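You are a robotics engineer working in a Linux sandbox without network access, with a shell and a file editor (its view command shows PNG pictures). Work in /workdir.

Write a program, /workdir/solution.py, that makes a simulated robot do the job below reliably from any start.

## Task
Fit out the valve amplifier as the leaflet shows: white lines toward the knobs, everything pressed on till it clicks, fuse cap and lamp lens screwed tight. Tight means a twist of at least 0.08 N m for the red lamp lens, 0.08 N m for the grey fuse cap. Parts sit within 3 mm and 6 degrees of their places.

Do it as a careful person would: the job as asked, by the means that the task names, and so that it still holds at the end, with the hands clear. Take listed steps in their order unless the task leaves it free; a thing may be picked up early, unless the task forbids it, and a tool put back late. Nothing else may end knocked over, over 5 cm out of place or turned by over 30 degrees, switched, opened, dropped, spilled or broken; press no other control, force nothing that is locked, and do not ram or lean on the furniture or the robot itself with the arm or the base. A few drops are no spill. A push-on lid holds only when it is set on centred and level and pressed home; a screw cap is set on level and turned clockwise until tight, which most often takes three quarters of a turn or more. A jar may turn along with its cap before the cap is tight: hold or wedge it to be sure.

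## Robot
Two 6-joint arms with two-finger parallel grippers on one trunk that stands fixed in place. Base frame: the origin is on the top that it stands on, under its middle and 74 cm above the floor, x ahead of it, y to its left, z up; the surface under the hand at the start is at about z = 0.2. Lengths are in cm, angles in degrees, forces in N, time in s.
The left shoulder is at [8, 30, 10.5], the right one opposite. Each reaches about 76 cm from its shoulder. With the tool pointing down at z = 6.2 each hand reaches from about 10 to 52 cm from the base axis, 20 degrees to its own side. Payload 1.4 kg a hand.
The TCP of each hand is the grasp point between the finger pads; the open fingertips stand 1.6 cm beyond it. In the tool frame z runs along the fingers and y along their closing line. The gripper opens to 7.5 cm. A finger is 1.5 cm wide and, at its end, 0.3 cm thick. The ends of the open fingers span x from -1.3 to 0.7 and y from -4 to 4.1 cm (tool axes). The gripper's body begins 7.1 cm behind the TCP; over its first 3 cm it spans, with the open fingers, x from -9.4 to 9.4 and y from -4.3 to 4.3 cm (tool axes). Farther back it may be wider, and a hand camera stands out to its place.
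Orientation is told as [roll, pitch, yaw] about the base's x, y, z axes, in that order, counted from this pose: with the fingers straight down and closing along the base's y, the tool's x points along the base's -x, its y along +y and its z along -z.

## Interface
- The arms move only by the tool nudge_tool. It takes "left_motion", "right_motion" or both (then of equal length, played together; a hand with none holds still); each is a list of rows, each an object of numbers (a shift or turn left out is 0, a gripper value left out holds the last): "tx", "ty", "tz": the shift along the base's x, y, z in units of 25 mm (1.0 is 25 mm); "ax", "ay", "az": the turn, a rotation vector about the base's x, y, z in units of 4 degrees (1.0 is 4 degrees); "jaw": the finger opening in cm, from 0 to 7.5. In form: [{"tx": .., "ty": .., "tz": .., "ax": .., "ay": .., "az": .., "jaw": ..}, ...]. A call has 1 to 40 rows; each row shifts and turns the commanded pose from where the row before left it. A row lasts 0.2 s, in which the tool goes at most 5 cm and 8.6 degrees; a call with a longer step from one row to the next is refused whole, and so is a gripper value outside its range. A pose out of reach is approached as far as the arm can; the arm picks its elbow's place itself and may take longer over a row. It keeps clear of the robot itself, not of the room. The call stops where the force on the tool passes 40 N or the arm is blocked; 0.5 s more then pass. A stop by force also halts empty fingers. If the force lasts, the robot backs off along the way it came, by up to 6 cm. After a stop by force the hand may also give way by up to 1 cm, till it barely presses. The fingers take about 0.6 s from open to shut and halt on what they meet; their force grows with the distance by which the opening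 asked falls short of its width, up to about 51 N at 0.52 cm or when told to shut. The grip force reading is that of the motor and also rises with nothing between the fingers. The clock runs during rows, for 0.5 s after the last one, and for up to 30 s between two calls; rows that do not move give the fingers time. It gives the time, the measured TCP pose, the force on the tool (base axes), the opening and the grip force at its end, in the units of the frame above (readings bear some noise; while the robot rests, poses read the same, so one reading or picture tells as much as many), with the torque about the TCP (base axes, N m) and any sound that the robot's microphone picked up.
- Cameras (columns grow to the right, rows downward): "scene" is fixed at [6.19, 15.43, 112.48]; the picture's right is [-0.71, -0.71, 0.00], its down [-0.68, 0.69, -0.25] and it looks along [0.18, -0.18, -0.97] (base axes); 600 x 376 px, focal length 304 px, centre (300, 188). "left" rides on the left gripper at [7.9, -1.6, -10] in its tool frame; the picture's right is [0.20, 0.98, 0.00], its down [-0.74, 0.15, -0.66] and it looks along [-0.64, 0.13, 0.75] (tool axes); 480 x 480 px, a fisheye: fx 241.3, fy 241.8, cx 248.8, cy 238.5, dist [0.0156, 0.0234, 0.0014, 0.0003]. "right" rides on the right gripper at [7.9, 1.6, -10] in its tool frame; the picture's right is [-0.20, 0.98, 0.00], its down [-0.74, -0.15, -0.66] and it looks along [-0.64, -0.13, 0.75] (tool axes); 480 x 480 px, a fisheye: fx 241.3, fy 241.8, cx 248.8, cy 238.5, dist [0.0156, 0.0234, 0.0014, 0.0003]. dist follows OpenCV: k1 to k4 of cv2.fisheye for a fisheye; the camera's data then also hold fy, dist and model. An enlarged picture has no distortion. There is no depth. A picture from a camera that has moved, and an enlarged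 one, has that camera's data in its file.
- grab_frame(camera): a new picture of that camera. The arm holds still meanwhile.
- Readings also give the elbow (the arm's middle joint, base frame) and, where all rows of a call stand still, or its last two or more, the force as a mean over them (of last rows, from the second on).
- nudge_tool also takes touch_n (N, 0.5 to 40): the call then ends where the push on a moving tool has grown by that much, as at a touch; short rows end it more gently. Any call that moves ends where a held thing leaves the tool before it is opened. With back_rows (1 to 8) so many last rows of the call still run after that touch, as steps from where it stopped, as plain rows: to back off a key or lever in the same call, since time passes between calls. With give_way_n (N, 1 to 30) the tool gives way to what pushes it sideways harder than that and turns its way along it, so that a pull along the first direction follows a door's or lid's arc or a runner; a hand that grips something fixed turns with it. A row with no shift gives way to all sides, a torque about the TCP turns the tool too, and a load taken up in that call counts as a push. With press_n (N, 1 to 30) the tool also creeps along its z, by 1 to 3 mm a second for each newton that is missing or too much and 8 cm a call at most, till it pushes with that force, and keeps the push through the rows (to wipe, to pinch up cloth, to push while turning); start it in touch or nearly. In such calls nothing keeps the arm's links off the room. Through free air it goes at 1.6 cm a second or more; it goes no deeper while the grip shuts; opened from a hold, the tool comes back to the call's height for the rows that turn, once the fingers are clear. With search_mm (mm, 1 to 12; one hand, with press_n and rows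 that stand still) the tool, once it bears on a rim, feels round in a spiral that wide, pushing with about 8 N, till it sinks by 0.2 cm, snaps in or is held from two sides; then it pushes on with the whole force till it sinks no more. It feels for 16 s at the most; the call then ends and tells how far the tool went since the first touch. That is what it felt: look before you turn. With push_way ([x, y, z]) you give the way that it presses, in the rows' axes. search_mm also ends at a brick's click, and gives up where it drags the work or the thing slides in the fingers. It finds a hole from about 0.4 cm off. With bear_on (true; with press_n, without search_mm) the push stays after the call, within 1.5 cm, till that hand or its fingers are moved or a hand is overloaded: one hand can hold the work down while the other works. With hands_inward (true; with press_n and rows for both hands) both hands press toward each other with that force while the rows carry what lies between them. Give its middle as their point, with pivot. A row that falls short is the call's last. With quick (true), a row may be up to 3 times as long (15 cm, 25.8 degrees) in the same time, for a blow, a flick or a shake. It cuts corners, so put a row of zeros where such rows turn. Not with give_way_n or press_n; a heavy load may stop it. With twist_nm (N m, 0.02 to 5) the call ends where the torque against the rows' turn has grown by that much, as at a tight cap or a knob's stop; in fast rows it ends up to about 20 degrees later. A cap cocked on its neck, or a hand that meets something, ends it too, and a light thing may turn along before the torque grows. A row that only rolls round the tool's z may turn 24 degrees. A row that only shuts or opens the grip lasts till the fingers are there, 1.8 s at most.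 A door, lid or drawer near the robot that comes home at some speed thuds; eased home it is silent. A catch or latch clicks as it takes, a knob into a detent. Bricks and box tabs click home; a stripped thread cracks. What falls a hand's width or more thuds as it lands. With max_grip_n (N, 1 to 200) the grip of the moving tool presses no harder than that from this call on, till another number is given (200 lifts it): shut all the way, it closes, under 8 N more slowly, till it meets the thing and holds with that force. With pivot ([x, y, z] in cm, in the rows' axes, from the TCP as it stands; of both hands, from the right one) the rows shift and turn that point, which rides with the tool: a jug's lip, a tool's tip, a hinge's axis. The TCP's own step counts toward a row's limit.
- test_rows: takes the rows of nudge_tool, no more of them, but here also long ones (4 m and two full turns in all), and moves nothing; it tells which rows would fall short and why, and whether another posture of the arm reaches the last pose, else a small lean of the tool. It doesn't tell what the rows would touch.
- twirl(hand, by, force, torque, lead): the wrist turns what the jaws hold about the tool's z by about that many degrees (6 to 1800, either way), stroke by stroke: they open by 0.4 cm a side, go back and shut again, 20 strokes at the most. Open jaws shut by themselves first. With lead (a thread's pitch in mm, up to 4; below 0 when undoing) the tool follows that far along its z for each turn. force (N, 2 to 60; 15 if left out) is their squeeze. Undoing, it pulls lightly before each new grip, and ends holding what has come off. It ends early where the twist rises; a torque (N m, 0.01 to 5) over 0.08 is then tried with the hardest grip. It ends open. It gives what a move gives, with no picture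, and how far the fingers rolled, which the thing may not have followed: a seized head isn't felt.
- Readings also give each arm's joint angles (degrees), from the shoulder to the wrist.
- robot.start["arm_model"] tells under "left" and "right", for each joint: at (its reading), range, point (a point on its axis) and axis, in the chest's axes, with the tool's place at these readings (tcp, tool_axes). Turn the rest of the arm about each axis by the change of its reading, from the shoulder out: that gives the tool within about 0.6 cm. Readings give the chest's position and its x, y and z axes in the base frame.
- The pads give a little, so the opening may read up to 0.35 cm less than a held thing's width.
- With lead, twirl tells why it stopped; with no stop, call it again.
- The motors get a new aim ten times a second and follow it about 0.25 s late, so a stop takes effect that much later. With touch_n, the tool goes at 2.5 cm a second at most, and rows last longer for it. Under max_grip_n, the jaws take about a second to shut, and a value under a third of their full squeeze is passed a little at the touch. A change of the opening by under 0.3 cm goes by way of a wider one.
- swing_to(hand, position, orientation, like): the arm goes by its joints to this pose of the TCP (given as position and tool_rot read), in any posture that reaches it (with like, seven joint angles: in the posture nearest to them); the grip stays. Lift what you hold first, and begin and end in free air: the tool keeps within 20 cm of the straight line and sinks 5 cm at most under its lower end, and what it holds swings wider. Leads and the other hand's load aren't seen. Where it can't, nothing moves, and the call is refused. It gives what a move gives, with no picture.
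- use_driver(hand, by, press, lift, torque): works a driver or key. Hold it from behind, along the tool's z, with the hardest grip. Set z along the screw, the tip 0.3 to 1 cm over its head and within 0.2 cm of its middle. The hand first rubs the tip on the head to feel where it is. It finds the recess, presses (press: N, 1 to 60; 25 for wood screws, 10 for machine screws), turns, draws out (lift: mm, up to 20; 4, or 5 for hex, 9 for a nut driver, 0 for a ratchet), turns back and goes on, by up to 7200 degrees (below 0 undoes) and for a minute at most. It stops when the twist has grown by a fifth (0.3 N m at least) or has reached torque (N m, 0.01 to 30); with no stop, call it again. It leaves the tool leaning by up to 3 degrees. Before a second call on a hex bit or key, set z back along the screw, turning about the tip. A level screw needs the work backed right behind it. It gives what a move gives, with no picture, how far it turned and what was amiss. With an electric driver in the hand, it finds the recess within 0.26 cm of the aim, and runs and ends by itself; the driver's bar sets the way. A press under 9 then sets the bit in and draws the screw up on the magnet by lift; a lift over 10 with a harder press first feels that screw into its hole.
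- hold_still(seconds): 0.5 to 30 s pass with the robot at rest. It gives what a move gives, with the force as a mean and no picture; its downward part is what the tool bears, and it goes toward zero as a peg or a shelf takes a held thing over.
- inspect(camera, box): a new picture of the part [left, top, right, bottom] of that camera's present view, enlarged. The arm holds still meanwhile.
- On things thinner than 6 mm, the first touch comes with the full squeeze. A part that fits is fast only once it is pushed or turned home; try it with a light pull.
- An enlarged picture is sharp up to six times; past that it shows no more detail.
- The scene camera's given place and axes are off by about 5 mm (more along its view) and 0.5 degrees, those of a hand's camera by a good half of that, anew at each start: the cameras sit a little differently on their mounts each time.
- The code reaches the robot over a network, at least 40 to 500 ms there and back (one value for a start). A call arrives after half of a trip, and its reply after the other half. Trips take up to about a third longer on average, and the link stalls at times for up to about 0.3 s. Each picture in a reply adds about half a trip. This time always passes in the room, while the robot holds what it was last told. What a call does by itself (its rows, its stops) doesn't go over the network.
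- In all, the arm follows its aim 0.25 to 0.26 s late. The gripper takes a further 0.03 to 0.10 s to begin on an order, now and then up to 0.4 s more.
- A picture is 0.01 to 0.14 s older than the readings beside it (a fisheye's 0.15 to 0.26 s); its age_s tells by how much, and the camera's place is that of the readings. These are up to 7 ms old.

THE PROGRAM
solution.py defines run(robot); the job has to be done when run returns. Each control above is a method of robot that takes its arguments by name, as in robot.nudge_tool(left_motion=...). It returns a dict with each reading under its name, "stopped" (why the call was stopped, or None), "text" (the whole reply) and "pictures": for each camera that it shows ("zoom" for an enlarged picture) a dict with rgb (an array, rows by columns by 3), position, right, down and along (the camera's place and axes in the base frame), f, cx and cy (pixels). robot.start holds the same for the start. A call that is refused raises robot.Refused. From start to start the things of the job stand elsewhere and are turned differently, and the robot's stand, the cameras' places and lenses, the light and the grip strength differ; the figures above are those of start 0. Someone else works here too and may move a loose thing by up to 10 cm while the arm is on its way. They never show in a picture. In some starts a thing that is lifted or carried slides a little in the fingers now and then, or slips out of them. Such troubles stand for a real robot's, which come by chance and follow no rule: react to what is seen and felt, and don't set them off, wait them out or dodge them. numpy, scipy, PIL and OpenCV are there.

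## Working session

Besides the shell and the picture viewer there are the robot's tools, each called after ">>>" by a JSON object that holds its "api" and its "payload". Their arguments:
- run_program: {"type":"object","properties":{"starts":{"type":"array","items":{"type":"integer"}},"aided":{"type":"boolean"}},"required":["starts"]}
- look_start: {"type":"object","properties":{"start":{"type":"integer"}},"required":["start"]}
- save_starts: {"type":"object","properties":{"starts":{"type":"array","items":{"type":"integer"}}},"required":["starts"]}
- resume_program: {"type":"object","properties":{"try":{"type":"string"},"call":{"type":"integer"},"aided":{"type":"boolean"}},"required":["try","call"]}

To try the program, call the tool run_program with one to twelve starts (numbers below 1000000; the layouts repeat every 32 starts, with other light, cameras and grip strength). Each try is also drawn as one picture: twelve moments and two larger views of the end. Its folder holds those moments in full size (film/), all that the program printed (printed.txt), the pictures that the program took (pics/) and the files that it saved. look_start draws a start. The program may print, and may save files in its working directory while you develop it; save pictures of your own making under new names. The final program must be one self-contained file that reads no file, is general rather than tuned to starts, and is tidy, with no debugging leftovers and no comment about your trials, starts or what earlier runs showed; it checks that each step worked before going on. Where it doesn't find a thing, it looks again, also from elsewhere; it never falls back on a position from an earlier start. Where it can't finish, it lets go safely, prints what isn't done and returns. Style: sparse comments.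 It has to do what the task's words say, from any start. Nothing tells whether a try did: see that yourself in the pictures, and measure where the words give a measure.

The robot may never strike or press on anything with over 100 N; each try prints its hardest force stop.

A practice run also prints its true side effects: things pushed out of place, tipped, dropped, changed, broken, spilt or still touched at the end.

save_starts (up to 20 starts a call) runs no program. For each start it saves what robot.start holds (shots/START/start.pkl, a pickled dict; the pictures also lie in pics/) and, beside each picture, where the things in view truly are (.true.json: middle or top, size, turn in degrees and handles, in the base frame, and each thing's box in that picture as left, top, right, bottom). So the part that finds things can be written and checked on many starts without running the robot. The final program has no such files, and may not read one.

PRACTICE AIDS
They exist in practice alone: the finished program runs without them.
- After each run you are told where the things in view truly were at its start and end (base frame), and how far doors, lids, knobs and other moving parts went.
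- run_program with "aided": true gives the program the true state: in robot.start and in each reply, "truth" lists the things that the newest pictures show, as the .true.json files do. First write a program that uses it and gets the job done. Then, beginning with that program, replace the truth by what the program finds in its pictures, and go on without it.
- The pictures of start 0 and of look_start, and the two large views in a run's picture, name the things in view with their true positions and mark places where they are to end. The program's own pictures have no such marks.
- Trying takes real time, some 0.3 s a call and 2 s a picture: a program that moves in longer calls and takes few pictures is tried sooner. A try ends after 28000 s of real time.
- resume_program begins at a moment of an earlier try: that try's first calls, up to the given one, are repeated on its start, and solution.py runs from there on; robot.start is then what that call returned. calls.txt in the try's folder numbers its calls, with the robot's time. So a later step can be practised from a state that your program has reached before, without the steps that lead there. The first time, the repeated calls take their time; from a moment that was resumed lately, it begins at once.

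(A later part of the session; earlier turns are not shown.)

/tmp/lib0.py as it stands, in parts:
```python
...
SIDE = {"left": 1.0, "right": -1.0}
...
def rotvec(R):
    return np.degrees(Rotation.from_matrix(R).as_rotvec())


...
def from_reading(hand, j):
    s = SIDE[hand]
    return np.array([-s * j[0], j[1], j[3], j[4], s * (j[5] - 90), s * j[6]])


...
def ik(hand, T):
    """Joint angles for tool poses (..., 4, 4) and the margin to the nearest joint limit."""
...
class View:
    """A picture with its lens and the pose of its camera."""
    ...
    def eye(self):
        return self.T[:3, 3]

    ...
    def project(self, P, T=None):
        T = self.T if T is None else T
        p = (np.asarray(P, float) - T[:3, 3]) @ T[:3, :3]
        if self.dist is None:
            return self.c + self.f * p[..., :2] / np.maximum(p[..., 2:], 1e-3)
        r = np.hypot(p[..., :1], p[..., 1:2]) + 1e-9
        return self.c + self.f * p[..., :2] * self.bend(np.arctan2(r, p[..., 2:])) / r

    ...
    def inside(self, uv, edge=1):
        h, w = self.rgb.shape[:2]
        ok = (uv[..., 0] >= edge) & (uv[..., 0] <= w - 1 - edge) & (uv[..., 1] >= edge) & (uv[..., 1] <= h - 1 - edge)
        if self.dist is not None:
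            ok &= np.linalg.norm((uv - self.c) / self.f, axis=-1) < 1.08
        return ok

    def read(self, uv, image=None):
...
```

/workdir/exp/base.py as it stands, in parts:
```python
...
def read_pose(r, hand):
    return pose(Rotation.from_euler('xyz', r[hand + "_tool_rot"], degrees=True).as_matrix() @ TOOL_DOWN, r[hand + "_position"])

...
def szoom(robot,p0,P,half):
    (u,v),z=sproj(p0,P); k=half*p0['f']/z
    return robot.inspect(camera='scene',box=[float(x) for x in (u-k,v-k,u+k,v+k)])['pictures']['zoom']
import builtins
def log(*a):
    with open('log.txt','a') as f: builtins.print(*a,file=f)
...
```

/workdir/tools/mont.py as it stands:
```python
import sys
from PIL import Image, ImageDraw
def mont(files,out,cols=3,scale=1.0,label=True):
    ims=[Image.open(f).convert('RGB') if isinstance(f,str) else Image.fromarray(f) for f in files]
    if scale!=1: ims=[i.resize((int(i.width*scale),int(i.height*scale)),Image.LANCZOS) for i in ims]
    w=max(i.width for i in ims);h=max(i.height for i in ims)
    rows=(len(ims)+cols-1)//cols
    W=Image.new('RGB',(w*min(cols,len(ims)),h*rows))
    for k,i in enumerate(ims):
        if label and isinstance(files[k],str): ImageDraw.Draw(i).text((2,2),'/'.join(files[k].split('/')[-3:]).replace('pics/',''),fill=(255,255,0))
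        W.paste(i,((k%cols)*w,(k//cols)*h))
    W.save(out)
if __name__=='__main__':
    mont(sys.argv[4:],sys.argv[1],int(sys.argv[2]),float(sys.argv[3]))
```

View /workdir/pics/a.png

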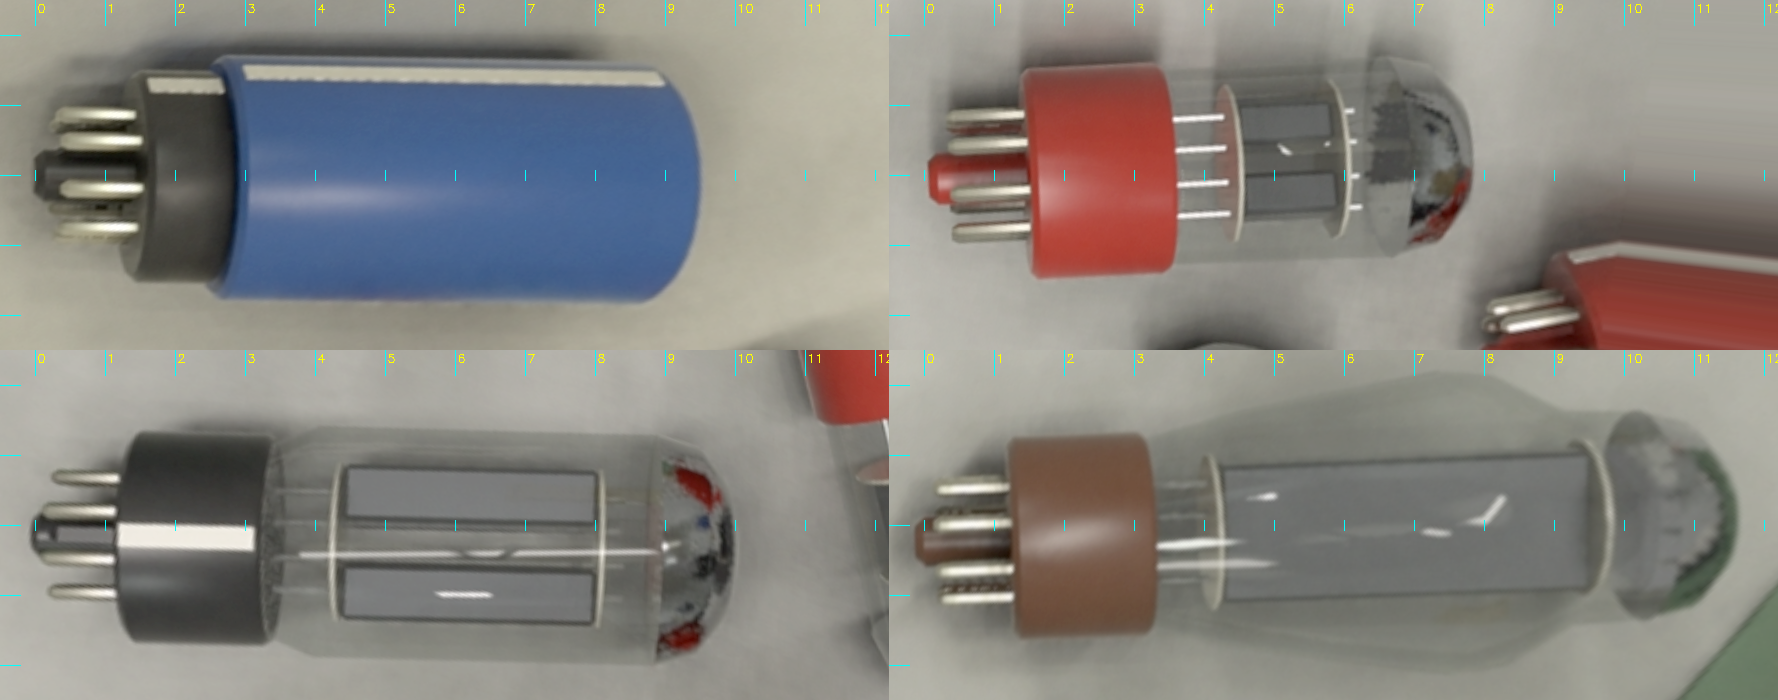

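```bash
cd /workdir; cat > /tmp/a.py <<'EOF'
import sys; sys.path+=['/tmp','tools']
from pnp0 import *
for f in sorted(glob.glob('runs/008_*/log.pkl'))[:3]:
    yc,st,S,L=pickle.load(open(f,'rb'))
    for hh in SIDE:
        A=[];b=[];W=[];dq=[]
        for h,T,r,r2,g in L:
            if h!=hh: continue
            M=read_pose(r2,h);v=View(g)
            A.append(np.c_[M[:3,:3],np.eye(3)]);b.append(v.eye-M[:3,3]);W.append(rotvec(M[:3,:3].T@v.told[:3,:3]))
            dq.append(ik(h,M)[0]-from_reading(h,r2[h+'_joint angles']))
        A=np.vstack(A);b=np.ravel(b);x=np.linalg.lstsq(A,b,rcond=None)[0]
        print(x,(A@x-b).std().round(3),np.mean(W,0),np.std(W,0),np.std(dq,0).round(3)*10)
EOF
python3 /tmp/a.py
```

```text
[ 7.87 -1.63 -9.99 -0.02 -0.03  0.11] 0.016 [-34.32 -28.01  74.61] [0.09 0.05 0.03] [0.36 0.45 0.7  0.65 0.45 0.44]
[  7.86   1.63 -10.02  -0.01  -0.11  -0.04] 0.016 [-29.44 -36.22  96.75] [0.06 0.08 0.04] [0.47 0.5  0.7  0.56 0.59 0.38]
[  7.86  -1.63 -10.01  -0.03   0.02   0.08] 0.014 [-34.33 -27.97  74.84] [0.07 0.06 0.02] [0.3  0.42 0.67 0.6  0.52 0.51]
[  7.87   1.63 -10.01  -0.08   0.06  -0.03] 0.017 [-29.53 -36.34  96.87] [0.11 0.06 0.05] [0.34 0.41 0.62 0.63 0.43 0.48]
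[  7.87  -1.63 -10.    -0.03  -0.02   0.08] 0.017 [-34.34 -27.95  74.73] [0.04 0.04 0.02] [0.41 0.54 0.83 0.71 0.47 0.42]
[  7.87   1.63 -10.02  -0.08  -0.05  -0.03] 0.015 [-29.5  -36.26  96.86] [0.03 0.04 0.03] [0.46 0.43 0.58 0.48 0.56 0.53]
```

```bash
cd /workdir; df -h /workdir | tail -1; cat > /tmp/a.py <<'EOF'
import sys; sys.path+=['/tmp','tools']
from pnp0 import *
out=[]
for run in ('010_start17',0):
    if run: yc,M,L=pickle.load(open(f'runs/{run}/log.pkl','rb'))
    else: yc=-7.5;M=[pickle.load(open('shots/0/start.pkl','rb'))['pictures']['scene']]
    S=8
    X,Y=np.meshgrid(np.arange(85,-10,-1/S),np.arange(110,-110,-1/S),indexing='ij')
    P=np.stack([X,Y+yc,X*0],-1);im=np.zeros(P.shape,'u1')
    for m in M:
        v=View(m);uv=v.project(P);ok=v.inside(uv,0);im[ok]=v.read(uv)[ok]
    for y in range(-100,101,20): cv2.putText(im,'|'+str(y),((110-y)*S-2,95*S-5),0,.45,(255,255,0))
    for x in range(0,81,10): cv2.putText(im,'_'+str(x),(0,(85-x)*S),0,.45,(255,255,0))
    for y in range(-100,101,20):
        for x in range(0,81,20): cv2.circle(im,((110-y)*S,(85-x)*S),2,(255,0,255),-1)
    out.append(im)
mont(out,'pics/a.png',1)
EOF
python3 /tmp/a.py
```

```text
/dev/vda        252G  2.4G   79G   3% /
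```

View /workdir/pics/a.png

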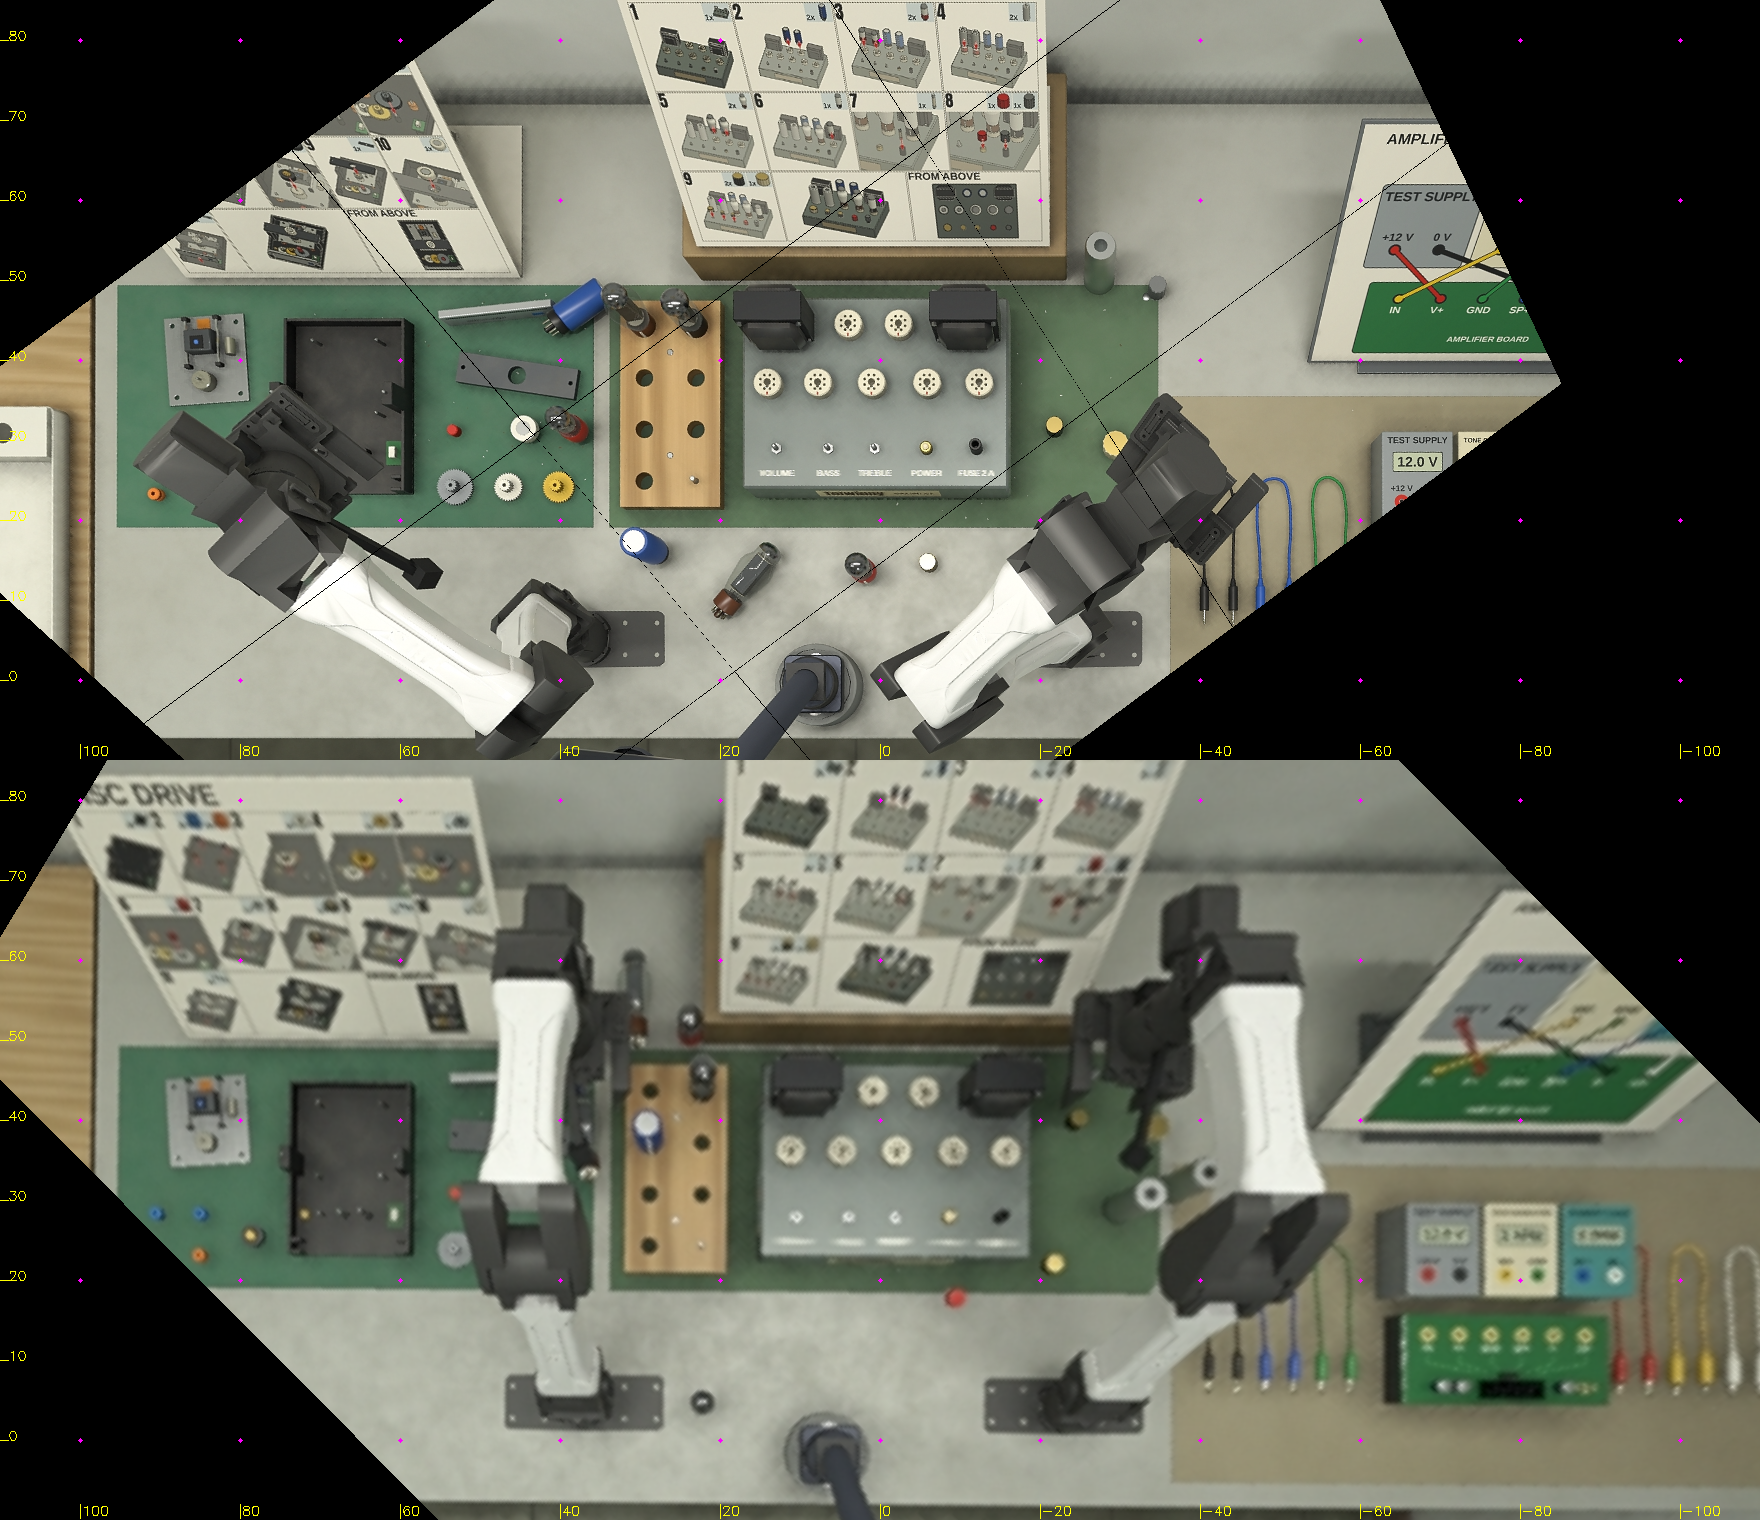

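```bash
cd /workdir && ls -la . src exp tools runs && cat src/kin.py src/cam.py exp/base.py
```

```text
.:
total 48
drwxr-xr-x  9 agent agent  4096 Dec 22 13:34 .
drwxr-xr-x 22 root  root   4096 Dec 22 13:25 ..
drwxr-xr-x  2 agent agent  4096 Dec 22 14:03 exp
drwxr-xr-x  2 agent agent  4096 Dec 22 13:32 pics
drwxr-xr-x 21 agent agent  4096 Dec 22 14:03 runs
drwxr-xr-x 33 agent agent  4096 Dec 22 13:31 shots
-rw-r--r--  1 agent agent 10789 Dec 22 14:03 solution.py
drwxr-xr-x  2 agent agent  4096 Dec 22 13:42 src
drwxr-xr-x  3 agent agent  4096 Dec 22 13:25 start0
drwxr-xr-x  2 agent agent  4096 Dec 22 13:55 tools

exp:
total 32
drwxr-xr-x 2 agent agent 4096 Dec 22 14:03 .
drwxr-xr-x 9 agent agent 4096 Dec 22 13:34 ..
-rw-r--r-- 1 agent agent 1755 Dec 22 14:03 base.py
-rw-r--r-- 1 agent agent 1712 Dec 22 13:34 e1.py
-rw-r--r-- 1 agent agent  799 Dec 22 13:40 e2.py
-rw-r--r-- 1 agent agent 1620 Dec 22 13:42 e3.py
-rw-r--r-- 1 agent agent 1112 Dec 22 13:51 e4.py
-rw-r--r-- 1 agent agent 2470 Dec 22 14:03 e5.py

runs:
total 84
drwxr-xr-x 21 agent agent 4096 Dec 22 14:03 .
drwxr-xr-x  9 agent agent 4096 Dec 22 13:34 ..
drwxr-xr-x  4 agent agent 4096 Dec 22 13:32 003_start0
drwxr-xr-x  4 agent agent 4096 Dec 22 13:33 004_start3
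drwxr-xr-x  4 agent agent 4096 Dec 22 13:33 004_start8
drwxr-xr-x  4 agent agent 4096 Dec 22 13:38 005_start40
drwxr-xr-x  4 agent agent 4096 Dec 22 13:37 005_start8
drwxr-xr-x  4 agent agent 4096 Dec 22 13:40 006_start12
drwxr-xr-x  4 agent agent 4096 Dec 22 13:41 007_start10
drwxr-xr-x  4 agent agent 4096 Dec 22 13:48 008_start10
drwxr-xr-x  4 agent agent 4096 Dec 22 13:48 008_start12
drwxr-xr-x  4 agent agent 4096 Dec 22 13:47 008_start17
drwxr-xr-x  4 agent agent 4096 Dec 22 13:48 008_start20
drwxr-xr-x  4 agent agent 4096 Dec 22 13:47 008_start21
drwxr-xr-x  4 agent agent 4096 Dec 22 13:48 008_start28
drwxr-xr-x  4 agent agent 4096 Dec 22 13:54 009_start20
drwxr-xr-x  4 agent agent 4096 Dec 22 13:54 009_start28
drwxr-xr-x  4 agent agent 4096 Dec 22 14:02 010_start17
drwxr-xr-x  4 agent agent 4096 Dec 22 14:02 010_start20
drwxr-xr-x  4 agent agent 4096 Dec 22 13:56 010_start21
drwxr-xr-x  4 agent agent 4096 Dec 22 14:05 011_start21

src:
total 16
drwxr-xr-x 2 agent agent 4096 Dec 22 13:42 .
drwxr-xr-x 9 agent agent 4096 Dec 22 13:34 ..
-rw-r--r-- 1 agent agent 2599 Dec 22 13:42 cam.py
-rw-r--r-- 1 agent agent 3965 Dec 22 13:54 kin.py

tools:
total 16
drwxr-xr-x 2 agent agent 4096 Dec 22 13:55 .
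drwxr-xr-x 9 agent agent 4096 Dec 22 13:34 ..
-rw-r--r-- 1 agent agent  776 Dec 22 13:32 mont.py
-rw-r--r-- 1 agent agent 2455 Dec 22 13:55 pnp0.py
import math
import numpy as np
import cv2
from scipy.spatial.transform import Rotation

UP = np.array([0.0, 0.0, 1.0])
TOOL_DOWN = np.diag([-1.0, 1.0, -1.0])
SIDE = {"left": 1.0, "right": -1.0}
UPPER, FORE, WRIST, ELBOW_KINK = 26.39, 25.23, 7.39, 13.78
HAND = np.array([4.40, 0.0, 16.63])
SHOULDER_X, SHOULDER_Y, SHOULDER_Z, SHOULDER_OUT = 6.0, 30.0, 10.5, 2.0


def unit(v):
    v = np.asarray(v, float)
    return v / (np.linalg.norm(v, axis=-1, keepdims=True) + 1e-12)


def rot(v):
    """Rotation matrix of a rotation vector in degrees."""
    return Rotation.from_rotvec(np.radians(v)).as_matrix()


def rotvec(R):
    return np.degrees(Rotation.from_matrix(R).as_rotvec())


def pose(R=None, p=(0, 0, 0)):
    T = np.eye(4)
    if R is not None:
        T[:3, :3] = R
    T[:3, 3] = p
    return T


def inv(T):
    return pose(T[:3, :3].T, -T[:3, :3].T @ T[:3, 3])


def apply(T, P):
    return np.asarray(P, float) @ T[:3, :3].T + T[:3, 3]


def limits(hand):
    turn = (-173, 148) if hand == "left" else (-148, 173)
    return np.array([turn, (-88, 118), (2, 175), (-88, 88), (-88, 88), (-118, 118)], float)


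def from_reading(hand, j):
    s = SIDE[hand]
    return np.array([-s * j[0], j[1], j[3], j[4], s * (j[5] - 90), s * j[6]])


def to_reading(hand, q):
    s = SIDE[hand]
    return [float(v) for v in (-s * q[0], q[1], 0, q[2], q[3], 90 + s * q[4], s * q[5])]


def spin(axis, deg):
    a = np.radians(deg)
    c, s = np.cos(a), np.sin(a)
    R = np.zeros(np.shape(a) + (3, 3))
    i, j = (axis + 1) % 3, (axis + 2) % 3
    R[..., axis, axis] = 1
    R[..., i, i] = R[..., j, j] = c
    R[..., j, i], R[..., i, j] = s, -s
    return R


def chain(hand, q):
    """Tool pose and the shoulder, elbow, wrist and hand joints for joint angles (..., 6)."""
    q = np.asarray(q, float)
    A = spin(2, q[..., 0])
    shoulder = np.array([SHOULDER_X, SIDE[hand] * SHOULDER_Y, SHOULDER_Z]) + SHOULDER_OUT * A[..., 0]
    elbow = shoulder + UPPER * (A @ spin(1, q[..., 1]))[..., 2]
    wrist = elbow + FORE * (A @ spin(1, q[..., 1] + q[..., 2] - ELBOW_KINK))[..., 2]
    B = A @ spin(1, q[..., 1] + q[..., 2] + q[..., 3] - 180)
    knuckle = wrist - WRIST * B[..., 2]
    R = B @ spin(0, q[..., 4]) @ spin(2, q[..., 5]) @ TOOL_DOWN
    T = np.zeros(q.shape[:-1] + (4, 4))
    T[..., :3, :3], T[..., :3, 3], T[..., 3, 3] = R, knuckle + R @ HAND, 1
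    return T, np.stack([shoulder, elbow, wrist, knuckle], -2)


def fk(hand, q):
    return chain(hand, q)[0]


def ik(hand, T):
    """Joint angles for tool poses (..., 4, 4) and the margin to the nearest joint limit."""
    R, p = T[..., :3, :3], T[..., :3, 3]
    k = p - R @ HAND - np.array([SHOULDER_X, SIDE[hand] * SHOULDER_Y, SHOULDER_Z])
    a = np.degrees(np.arctan2(k[..., 1], k[..., 0]))
    M = spin(2, -a) @ R @ TOOL_DOWN
    side = np.degrees(np.arcsin(np.clip(-M[..., 1, 2], -1, 1)))
    pitch = np.arctan2(M[..., 0, 2], M[..., 2, 2])
    roll = np.degrees(np.arctan2(M[..., 1, 0], M[..., 1, 1]))
    r = np.hypot(k[..., 0], k[..., 1]) - SHOULDER_OUT + WRIST * np.sin(pitch)
    z = k[..., 2] + WRIST * np.cos(pitch)
    c = (r * r + z * z - UPPER ** 2 - FORE ** 2) / (2 * UPPER * FORE)
    bend = np.arccos(np.clip(c, -1, 1))
    q1 = np.degrees(np.arctan2(r, z) - np.arctan2(FORE * np.sin(bend), UPPER + FORE * np.cos(bend)))
    q2 = np.degrees(bend) + ELBOW_KINK
    q = np.stack([a, q1, q2, np.degrees(pitch) + 180 - q1 - q2, side, roll], -1)
    lim = limits(hand)
    margin = np.minimum(q - lim[:, 0], lim[:, 1] - q).min(-1)
    margin = np.minimum(margin, np.where(c < 1, np.degrees(bend) - 15, -15 - 100 * (c - 1)))
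    return q, margin


def jacobian(hand, q, point=(0, 0, 0)):
    """Shift (cm) of a tool point and turn (degrees) per degree of each joint."""
    T = fk(hand, q + np.r_[np.eye(6), -np.eye(6)] * 0.05)
    p = T[:, :3, :3] @ np.asarray(point, float) + T[:, :3, 3]
    return np.r_[(p[:6] - p[6:]).T, rotvec(T[:6, :3, :3] @ T[6:, :3, :3].transpose(0, 2, 1)).T] * 10


class View:
    """A picture with its lens and the pose of its camera."""

    def __init__(self, pic, T=None):
        self.rgb = pic["rgb"]
        self.f = np.array([pic["f"], pic.get("fy", pic["f"])], float)
        self.c = np.array([pic["cx"], pic["cy"]], float) - 0.5
        self.dist = np.array(pic["dist"], float) if pic.get("model") == "fisheye" else None
        u, _, vt = np.linalg.svd(np.c_[pic["right"], pic["down"], pic["along"]])
        self.told = pose(u @ vt, pic["position"])
        self.T = self.told if T is None else T

    @property
    def eye(self):
        return self.T[:3, 3]

    def bend(self, th):
        return th * (1 + np.polyval(np.r_[self.dist[::-1], 0], th * th))

    def project(self, P, T=None):
        T = self.T if T is None else T
        p = (np.asarray(P, float) - T[:3, 3]) @ T[:3, :3]
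        if self.dist is None:
            return self.c + self.f * p[..., :2] / np.maximum(p[..., 2:], 1e-3)
        r = np.hypot(p[..., :1], p[..., 1:2]) + 1e-9
        return self.c + self.f * p[..., :2] * self.bend(np.arctan2(r, p[..., 2:])) / r

    def ray(self, uv):
        m = (np.asarray(uv, float) - self.c) / self.f
        if self.dist is None:
            d = unit(np.concatenate([m, np.ones_like(m[..., :1])], -1))
        else:
            r = np.linalg.norm(m, axis=-1, keepdims=True) + 1e-9
            grid = np.linspace(0, 1.7, 400)
            th = np.interp(r, self.bend(grid), grid)
            d = np.concatenate([m / r * np.sin(th), np.cos(th)], -1)
        return d @ self.T[:3, :3].T

    def on_plane(self, uv, z):
        d = self.ray(uv)
        return self.eye + d * (z - self.eye[2]) / d[..., 2:]

    def inside(self, uv, edge=1):
        h, w = self.rgb.shape[:2]
        ok = (uv[..., 0] >= edge) & (uv[..., 0] <= w - 1 - edge) & (uv[..., 1] >= edge) & (uv[..., 1] <= h - 1 - edge)
        if self.dist is not None:
            ok &= np.linalg.norm((uv - self.c) / self.f, axis=-1) < 1.08
        return ok

    def read(self, uv, image=None):
        image = self.rgb if image is None else image
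        flat = np.clip(uv, -1e4, 1e4).reshape(-1, 2).astype(np.float32)
        n = len(flat)
        grid = np.resize(flat, (max(1, -(-n // 512)), 512, 2))
        out = cv2.remap(image, grid, None, cv2.INTER_LINEAR, borderMode=cv2.BORDER_REPLICATE)
        return out.reshape((-1,) + image.shape[2:])[:n].reshape(uv.shape[:-1] + image.shape[2:])


def nudged(T, x):
    """T shifted by x[:3] (cm) and turned about its own origin by x[3:] (degrees), in world axes."""
    return pose(rot(x[3:6]) @ T[:3, :3], T[:3, 3] + x[:3])
import time, pickle
def read_pose(r, hand):
    return pose(Rotation.from_euler('xyz', r[hand + "_tool_rot"], degrees=True).as_matrix() @ TOOL_DOWN, r[hand + "_position"])

def rows_between(A, B, speed=3.0, turn=7.0, jaw=None):
    d = B[:3, 3] - A[:3, 3]; w = rotvec(B[:3, :3] @ A[:3, :3].T)
    n = max(1, math.ceil(np.linalg.norm(d) / speed), math.ceil(np.linalg.norm(w) / turn))
    row = dict(zip(("tx", "ty", "tz", "ax", "ay", "az"), map(float, np.r_[d / 2.5, w / 4] / n)))
    if jaw is not None: row['jaw'] = jaw
    return [dict(row) for _ in range(n)]

def tool(p, az=0, tilt=0, roll=0):
    return pose(spin(2, az) @ spin(1, -tilt) @ spin(2, roll) @ TOOL_DOWN, p)

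def swing(robot,h,T):
    e=Rotation.from_matrix(T[:3,:3]@TOOL_DOWN).as_euler('xyz',degrees=True)
    return robot.swing_to(hand=h,position=[float(v) for v in T[:3,3]],orientation=[float(v) for v in e],like=to_reading(h,ik(h,T)[0]))
def sproj(p0,P):
    d=np.array(P)-p0['position']; z=d@p0['along']
    return np.array([p0['cx']+p0['f']*(d@p0['right'])/z,p0['cy']+p0['f']*(d@p0['down'])/z]),z
def szoom(robot,p0,P,half):
    (u,v),z=sproj(p0,P); k=half*p0['f']/z
    return robot.inspect(camera='scene',box=[float(x) for x in (u-k,v-k,u+k,v+k)])['pictures']['zoom']
import builtins
def log(*a):
    with open('log.txt','a') as f: builtins.print(*a,file=f)
np.set_printoptions(precision=2,suppress=True,linewidth=200)
def hand_view(robot,r,h):
    v=View(robot.start['pictures'][h]); v.T=read_pose(r,h)@inv(read_pose(robot.start,h))@v.told
    return v
def hzoom(robot,r,h,P,half):
    v=hand_view(robot,r,h);uv=v.project(P);k=max(30,half*241/np.linalg.norm(P-v.eye))
    return robot.inspect(camera=h,box=[float(x) for x in np.clip(np.r_[uv-k,uv+k],0,480)])['pictures']['zoom']
```

```bash
cd /workdir && cat tools/pnp0.py tools/mont.py; cat exp/e5.py; ls shots/0 shots/0/pics
```

```text
import sys,glob; sys.path+=['/tmp','tools']
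from lib0 import *
from mont import mont
from scipy.optimize import least_squares
SOCK=np.array([[1.5,12.6,0],[1.5,6.6,0],[1.5,0.2,0],[1.5,-6.4,0],[1.5,-12.6,0],[8.5,3.0,0],[8.5,-3.0,0]])
def grid(half,res):
    g=np.arange(-round(half/res),round(half/res)+1)*res
    return np.stack(np.meshgrid(g,g,[0.],indexing='ij'),-1)[:,:,0]
def templ(res,blur,half=1.45):
    G=grid(2.2,0.02);x,y=G[...,0],G[...,1];r=np.hypot(x,y)
    im=np.where(r<1.6,1.,0.55)
    for k in range(8):
        a=np.radians(22.5+45*k);im[np.hypot(x-.875*np.cos(a),y-.875*np.sin(a))<0.16]=0.25
    im[(r<0.43)|((x<0)&(x>-.68)&(abs(y)<.16))]=0.28
    im[(x<-1.12)&(x>-1.48)&(abs(y)<.1)]=0.3
    im=cv2.GaussianBlur(im.astype('f4'),(0,0),blur/0.02)
    g=grid(half,res)/0.02+110
    return cv2.remap(im,g[...,1].astype('f4'),g[...,0].astype('f4'),1)
def peak(R):
    i,j=np.unravel_index(R.argmax(),R.shape);d=[0,0]
    if 0<i<R.shape[0]-1 and 0<j<R.shape[1]-1:
        d=[0.5*(R[i-1,j]-R[i+1,j])/(R[i-1,j]-2*R[i,j]+R[i+1,j]),0.5*(R[i,j-1]-R[i,j+1])/(R[i,j-1]-2*R[i,j]+R[i,j+1])]
    return np.array([i,j])+d-(np.array(R.shape)-1)/2,R.max()
def match(v,P,rng,res,half):
    px=np.linalg.norm(P-v.eye)/v.f[0]
    t=templ(res,max(res*.6,px*0.9),half)
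    G=grid(round(half/res)*res+rng,res)+P;uv=v.project(G)
    im=v.read(uv)[...,1].astype('f4')
    d,s=peak(cv2.matchTemplate(im,t,cv2.TM_CCOEFF_NORMED))
    uv=v.project(P+np.r_[d*res,0])
    return uv,s*v.inside(uv,12)
def locate(v,S,rng=2.8):
    T0=v.T.copy()
    for it,(rg,res,half,th) in enumerate([(rng,0.1,2.0,0.65),(0.8,0.1,1.8,0.7),(0.3,0.05,1.15,0.8),(0.15,0.05,1.15,0.85)]):
        M=[match(v,P,rg,res,half) for P in S]
        uv=np.array([m[0] for m in M]);ok=np.array([m[1] for m in M])>th
        if ok.sum()<3: return None
        f=lambda x:np.r_[(v.project(S[ok],nudged(T0,x))-uv[ok]).ravel(),x/[1.5,1.5,1.5,4,4,4]*(1 if it==0 else 0.1)]
        r=least_squares(f,np.zeros(6),loss='soft_l1');v.T=nudged(T0,r.x)
    return uv,ok,r.fun[:-6].std()
if __name__=='__main__':
    D=[]
    for f in sorted(glob.glob('runs/008_*/log.pkl')):
        yc,st,S,L=pickle.load(open(f,'rb'));n=0
        for h,T,r,r2,g in L:
            v=View(g);o=locate(v,SOCK+[35,yc,7.8])
            if o: v.rgb=v.rgb[:0];D.append((f,yc,h,T,{k:x for k,x in r.items() if k!='truth'},r2,v,o));n+=1
        print(f,n,len(L),np.median([d[-1][2] for d in D]))
    pickle.dump(D,open('/tmp/D.pkl','wb'))
import sys
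from PIL import Image, ImageDraw
def mont(files,out,cols=3,scale=1.0,label=True):
    ims=[Image.open(f).convert('RGB') if isinstance(f,str) else Image.fromarray(f) for f in files]
    if scale!=1: ims=[i.resize((int(i.width*scale),int(i.height*scale)),Image.LANCZOS) for i in ims]
    w=max(i.width for i in ims);h=max(i.height for i in ims)
    rows=(len(ims)+cols-1)//cols
    W=Image.new('RGB',(w*min(cols,len(ims)),h*rows))
    for k,i in enumerate(ims):
        if label and isinstance(files[k],str): ImageDraw.Draw(i).text((2,2),'/'.join(files[k].split('/')[-3:]).replace('pics/',''),fill=(255,255,0))
        W.paste(i,((k%cols)*w,(k//cols)*h))
    W.save(out)
if __name__=='__main__':
    mont(sys.argv[4:],sys.argv[1],int(sys.argv[2]),float(sys.argv[3]))
def run(robot):
    rng=np.random.default_rng(0)
    L=[]
    p0=robot.start['pictures']['scene']
    for h in SIDE:
        robot.nudge_tool(**{h+'_motion':[{'tz':1.2,'ay':-1.5}]*4})
        swing(robot,h,tool([18,42*SIDE[h],32],40*SIDE[h],45))
    truth=robot.grab_frame(camera='scene')['truth']
    yc=[t for t in robot.start['truth'] if 'cartridge' in t['name']][0]['centre'][1]-23
    M=[robot.inspect(camera='scene',box=[x,y,x+200,y+125.33])['pictures']['zoom'] for x in (0,200,400) for y in (0,125.33,250.66)]
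    extra=[{'name':'fix '+n,'centre':c,'size':[s]} for n,c,s in (('knob',[28.5,yc+11.8,7],2.5),('knob',[28.5,yc+5.6,7],2.5),('lens',[28.5,yc-6.2,7],2.5),('fuse',[28.5,yc-12.2,7],2.5),('valve',[36.5,yc+6.6,7],3))]
    for h in SIDE:
        s=SIDE[h]
        for t in truth+extra:
            P=np.array(t['centre'])
            if (P[1]>0)!=(s>0) or not any(w in t['name'] for w in ('valve','fuse','can','knob','lens')) or P[0]>50 or not (t.get('tilt',0)>45 or 'lamp' in t['name']): continue
            for want in ((0.99,0.9) if t.get('tilt',0)>45 else (0.85,0.55)):
                best=None
                N=6000
                T=np.array([tool([P[0]+rng.uniform(-18,18),P[1]+rng.uniform(-18,18),rng.uniform(18,21)],rng.uniform(-140,140),rng.uniform(0,45),rng.uniform(-110,110)) for _ in range(N//4)])
                q,m=ik(h,T);C=T[:,:3,:3]@[7.9,-1.6*s,-10]+T[:,:3,3];d=unit(P-C);dt=np.einsum('nij,ni->nj',T[:,:3,:3],d)
                back=T[:,:3,:3]@[-9,0,-6]+T[:,:3,3]
                cost=abs(-d[:,2]-want)*3+(1-dt@unit([-.4,0,.9]))*3+10*(m<8)+10*(T[:,0,3]>46)+10*(back[:,0]>48)+10*(C[:,0]>47)+10*(dt[:,0]<-.42)
                i=cost.argmin()
                if cost[i]>1.5: continue
                try:
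                    q0=from_reading(h,robot.hold_still(seconds=.5)[h+'_joint angles'])
                    swing(robot,h,fk(h,[q0[0],-15,80,70,0,q0[5]]));swing(robot,h,fk(h,[(q0[0]+q[i,0])/2,-15,80,70,0,0]));swing(robot,h,fk(h,[q[i,0],-15,80,70,0,q[i,5]]))
                    swing(robot,h,T[i])
                except robot.Refused as e: log(e);continue
                r=robot.hold_still(seconds=.5)
                L.append((t,h,r,hzoom(robot,r,h,P,max(t['size'])/2+1.8),robot.grab_frame(camera=h)['pictures'][h]))
        q0=from_reading(h,robot.hold_still(seconds=.5)[h+'_joint angles'])
        swing(robot,h,fk(h,[q0[0],-15,80,70,0,q0[5]]));swing(robot,h,fk(h,[0,-15,80,70,0,0]))
    pickle.dump((yc,M,L),open('log.pkl','wb'))
shots/0:
pics
start.pkl

shots/0/pics:
000_left.json
000_left.png
000_left.true.json
000_right.json
000_right.png
000_right.true.json
000_scene.json
000_scene.png
000_scene.true.json
```

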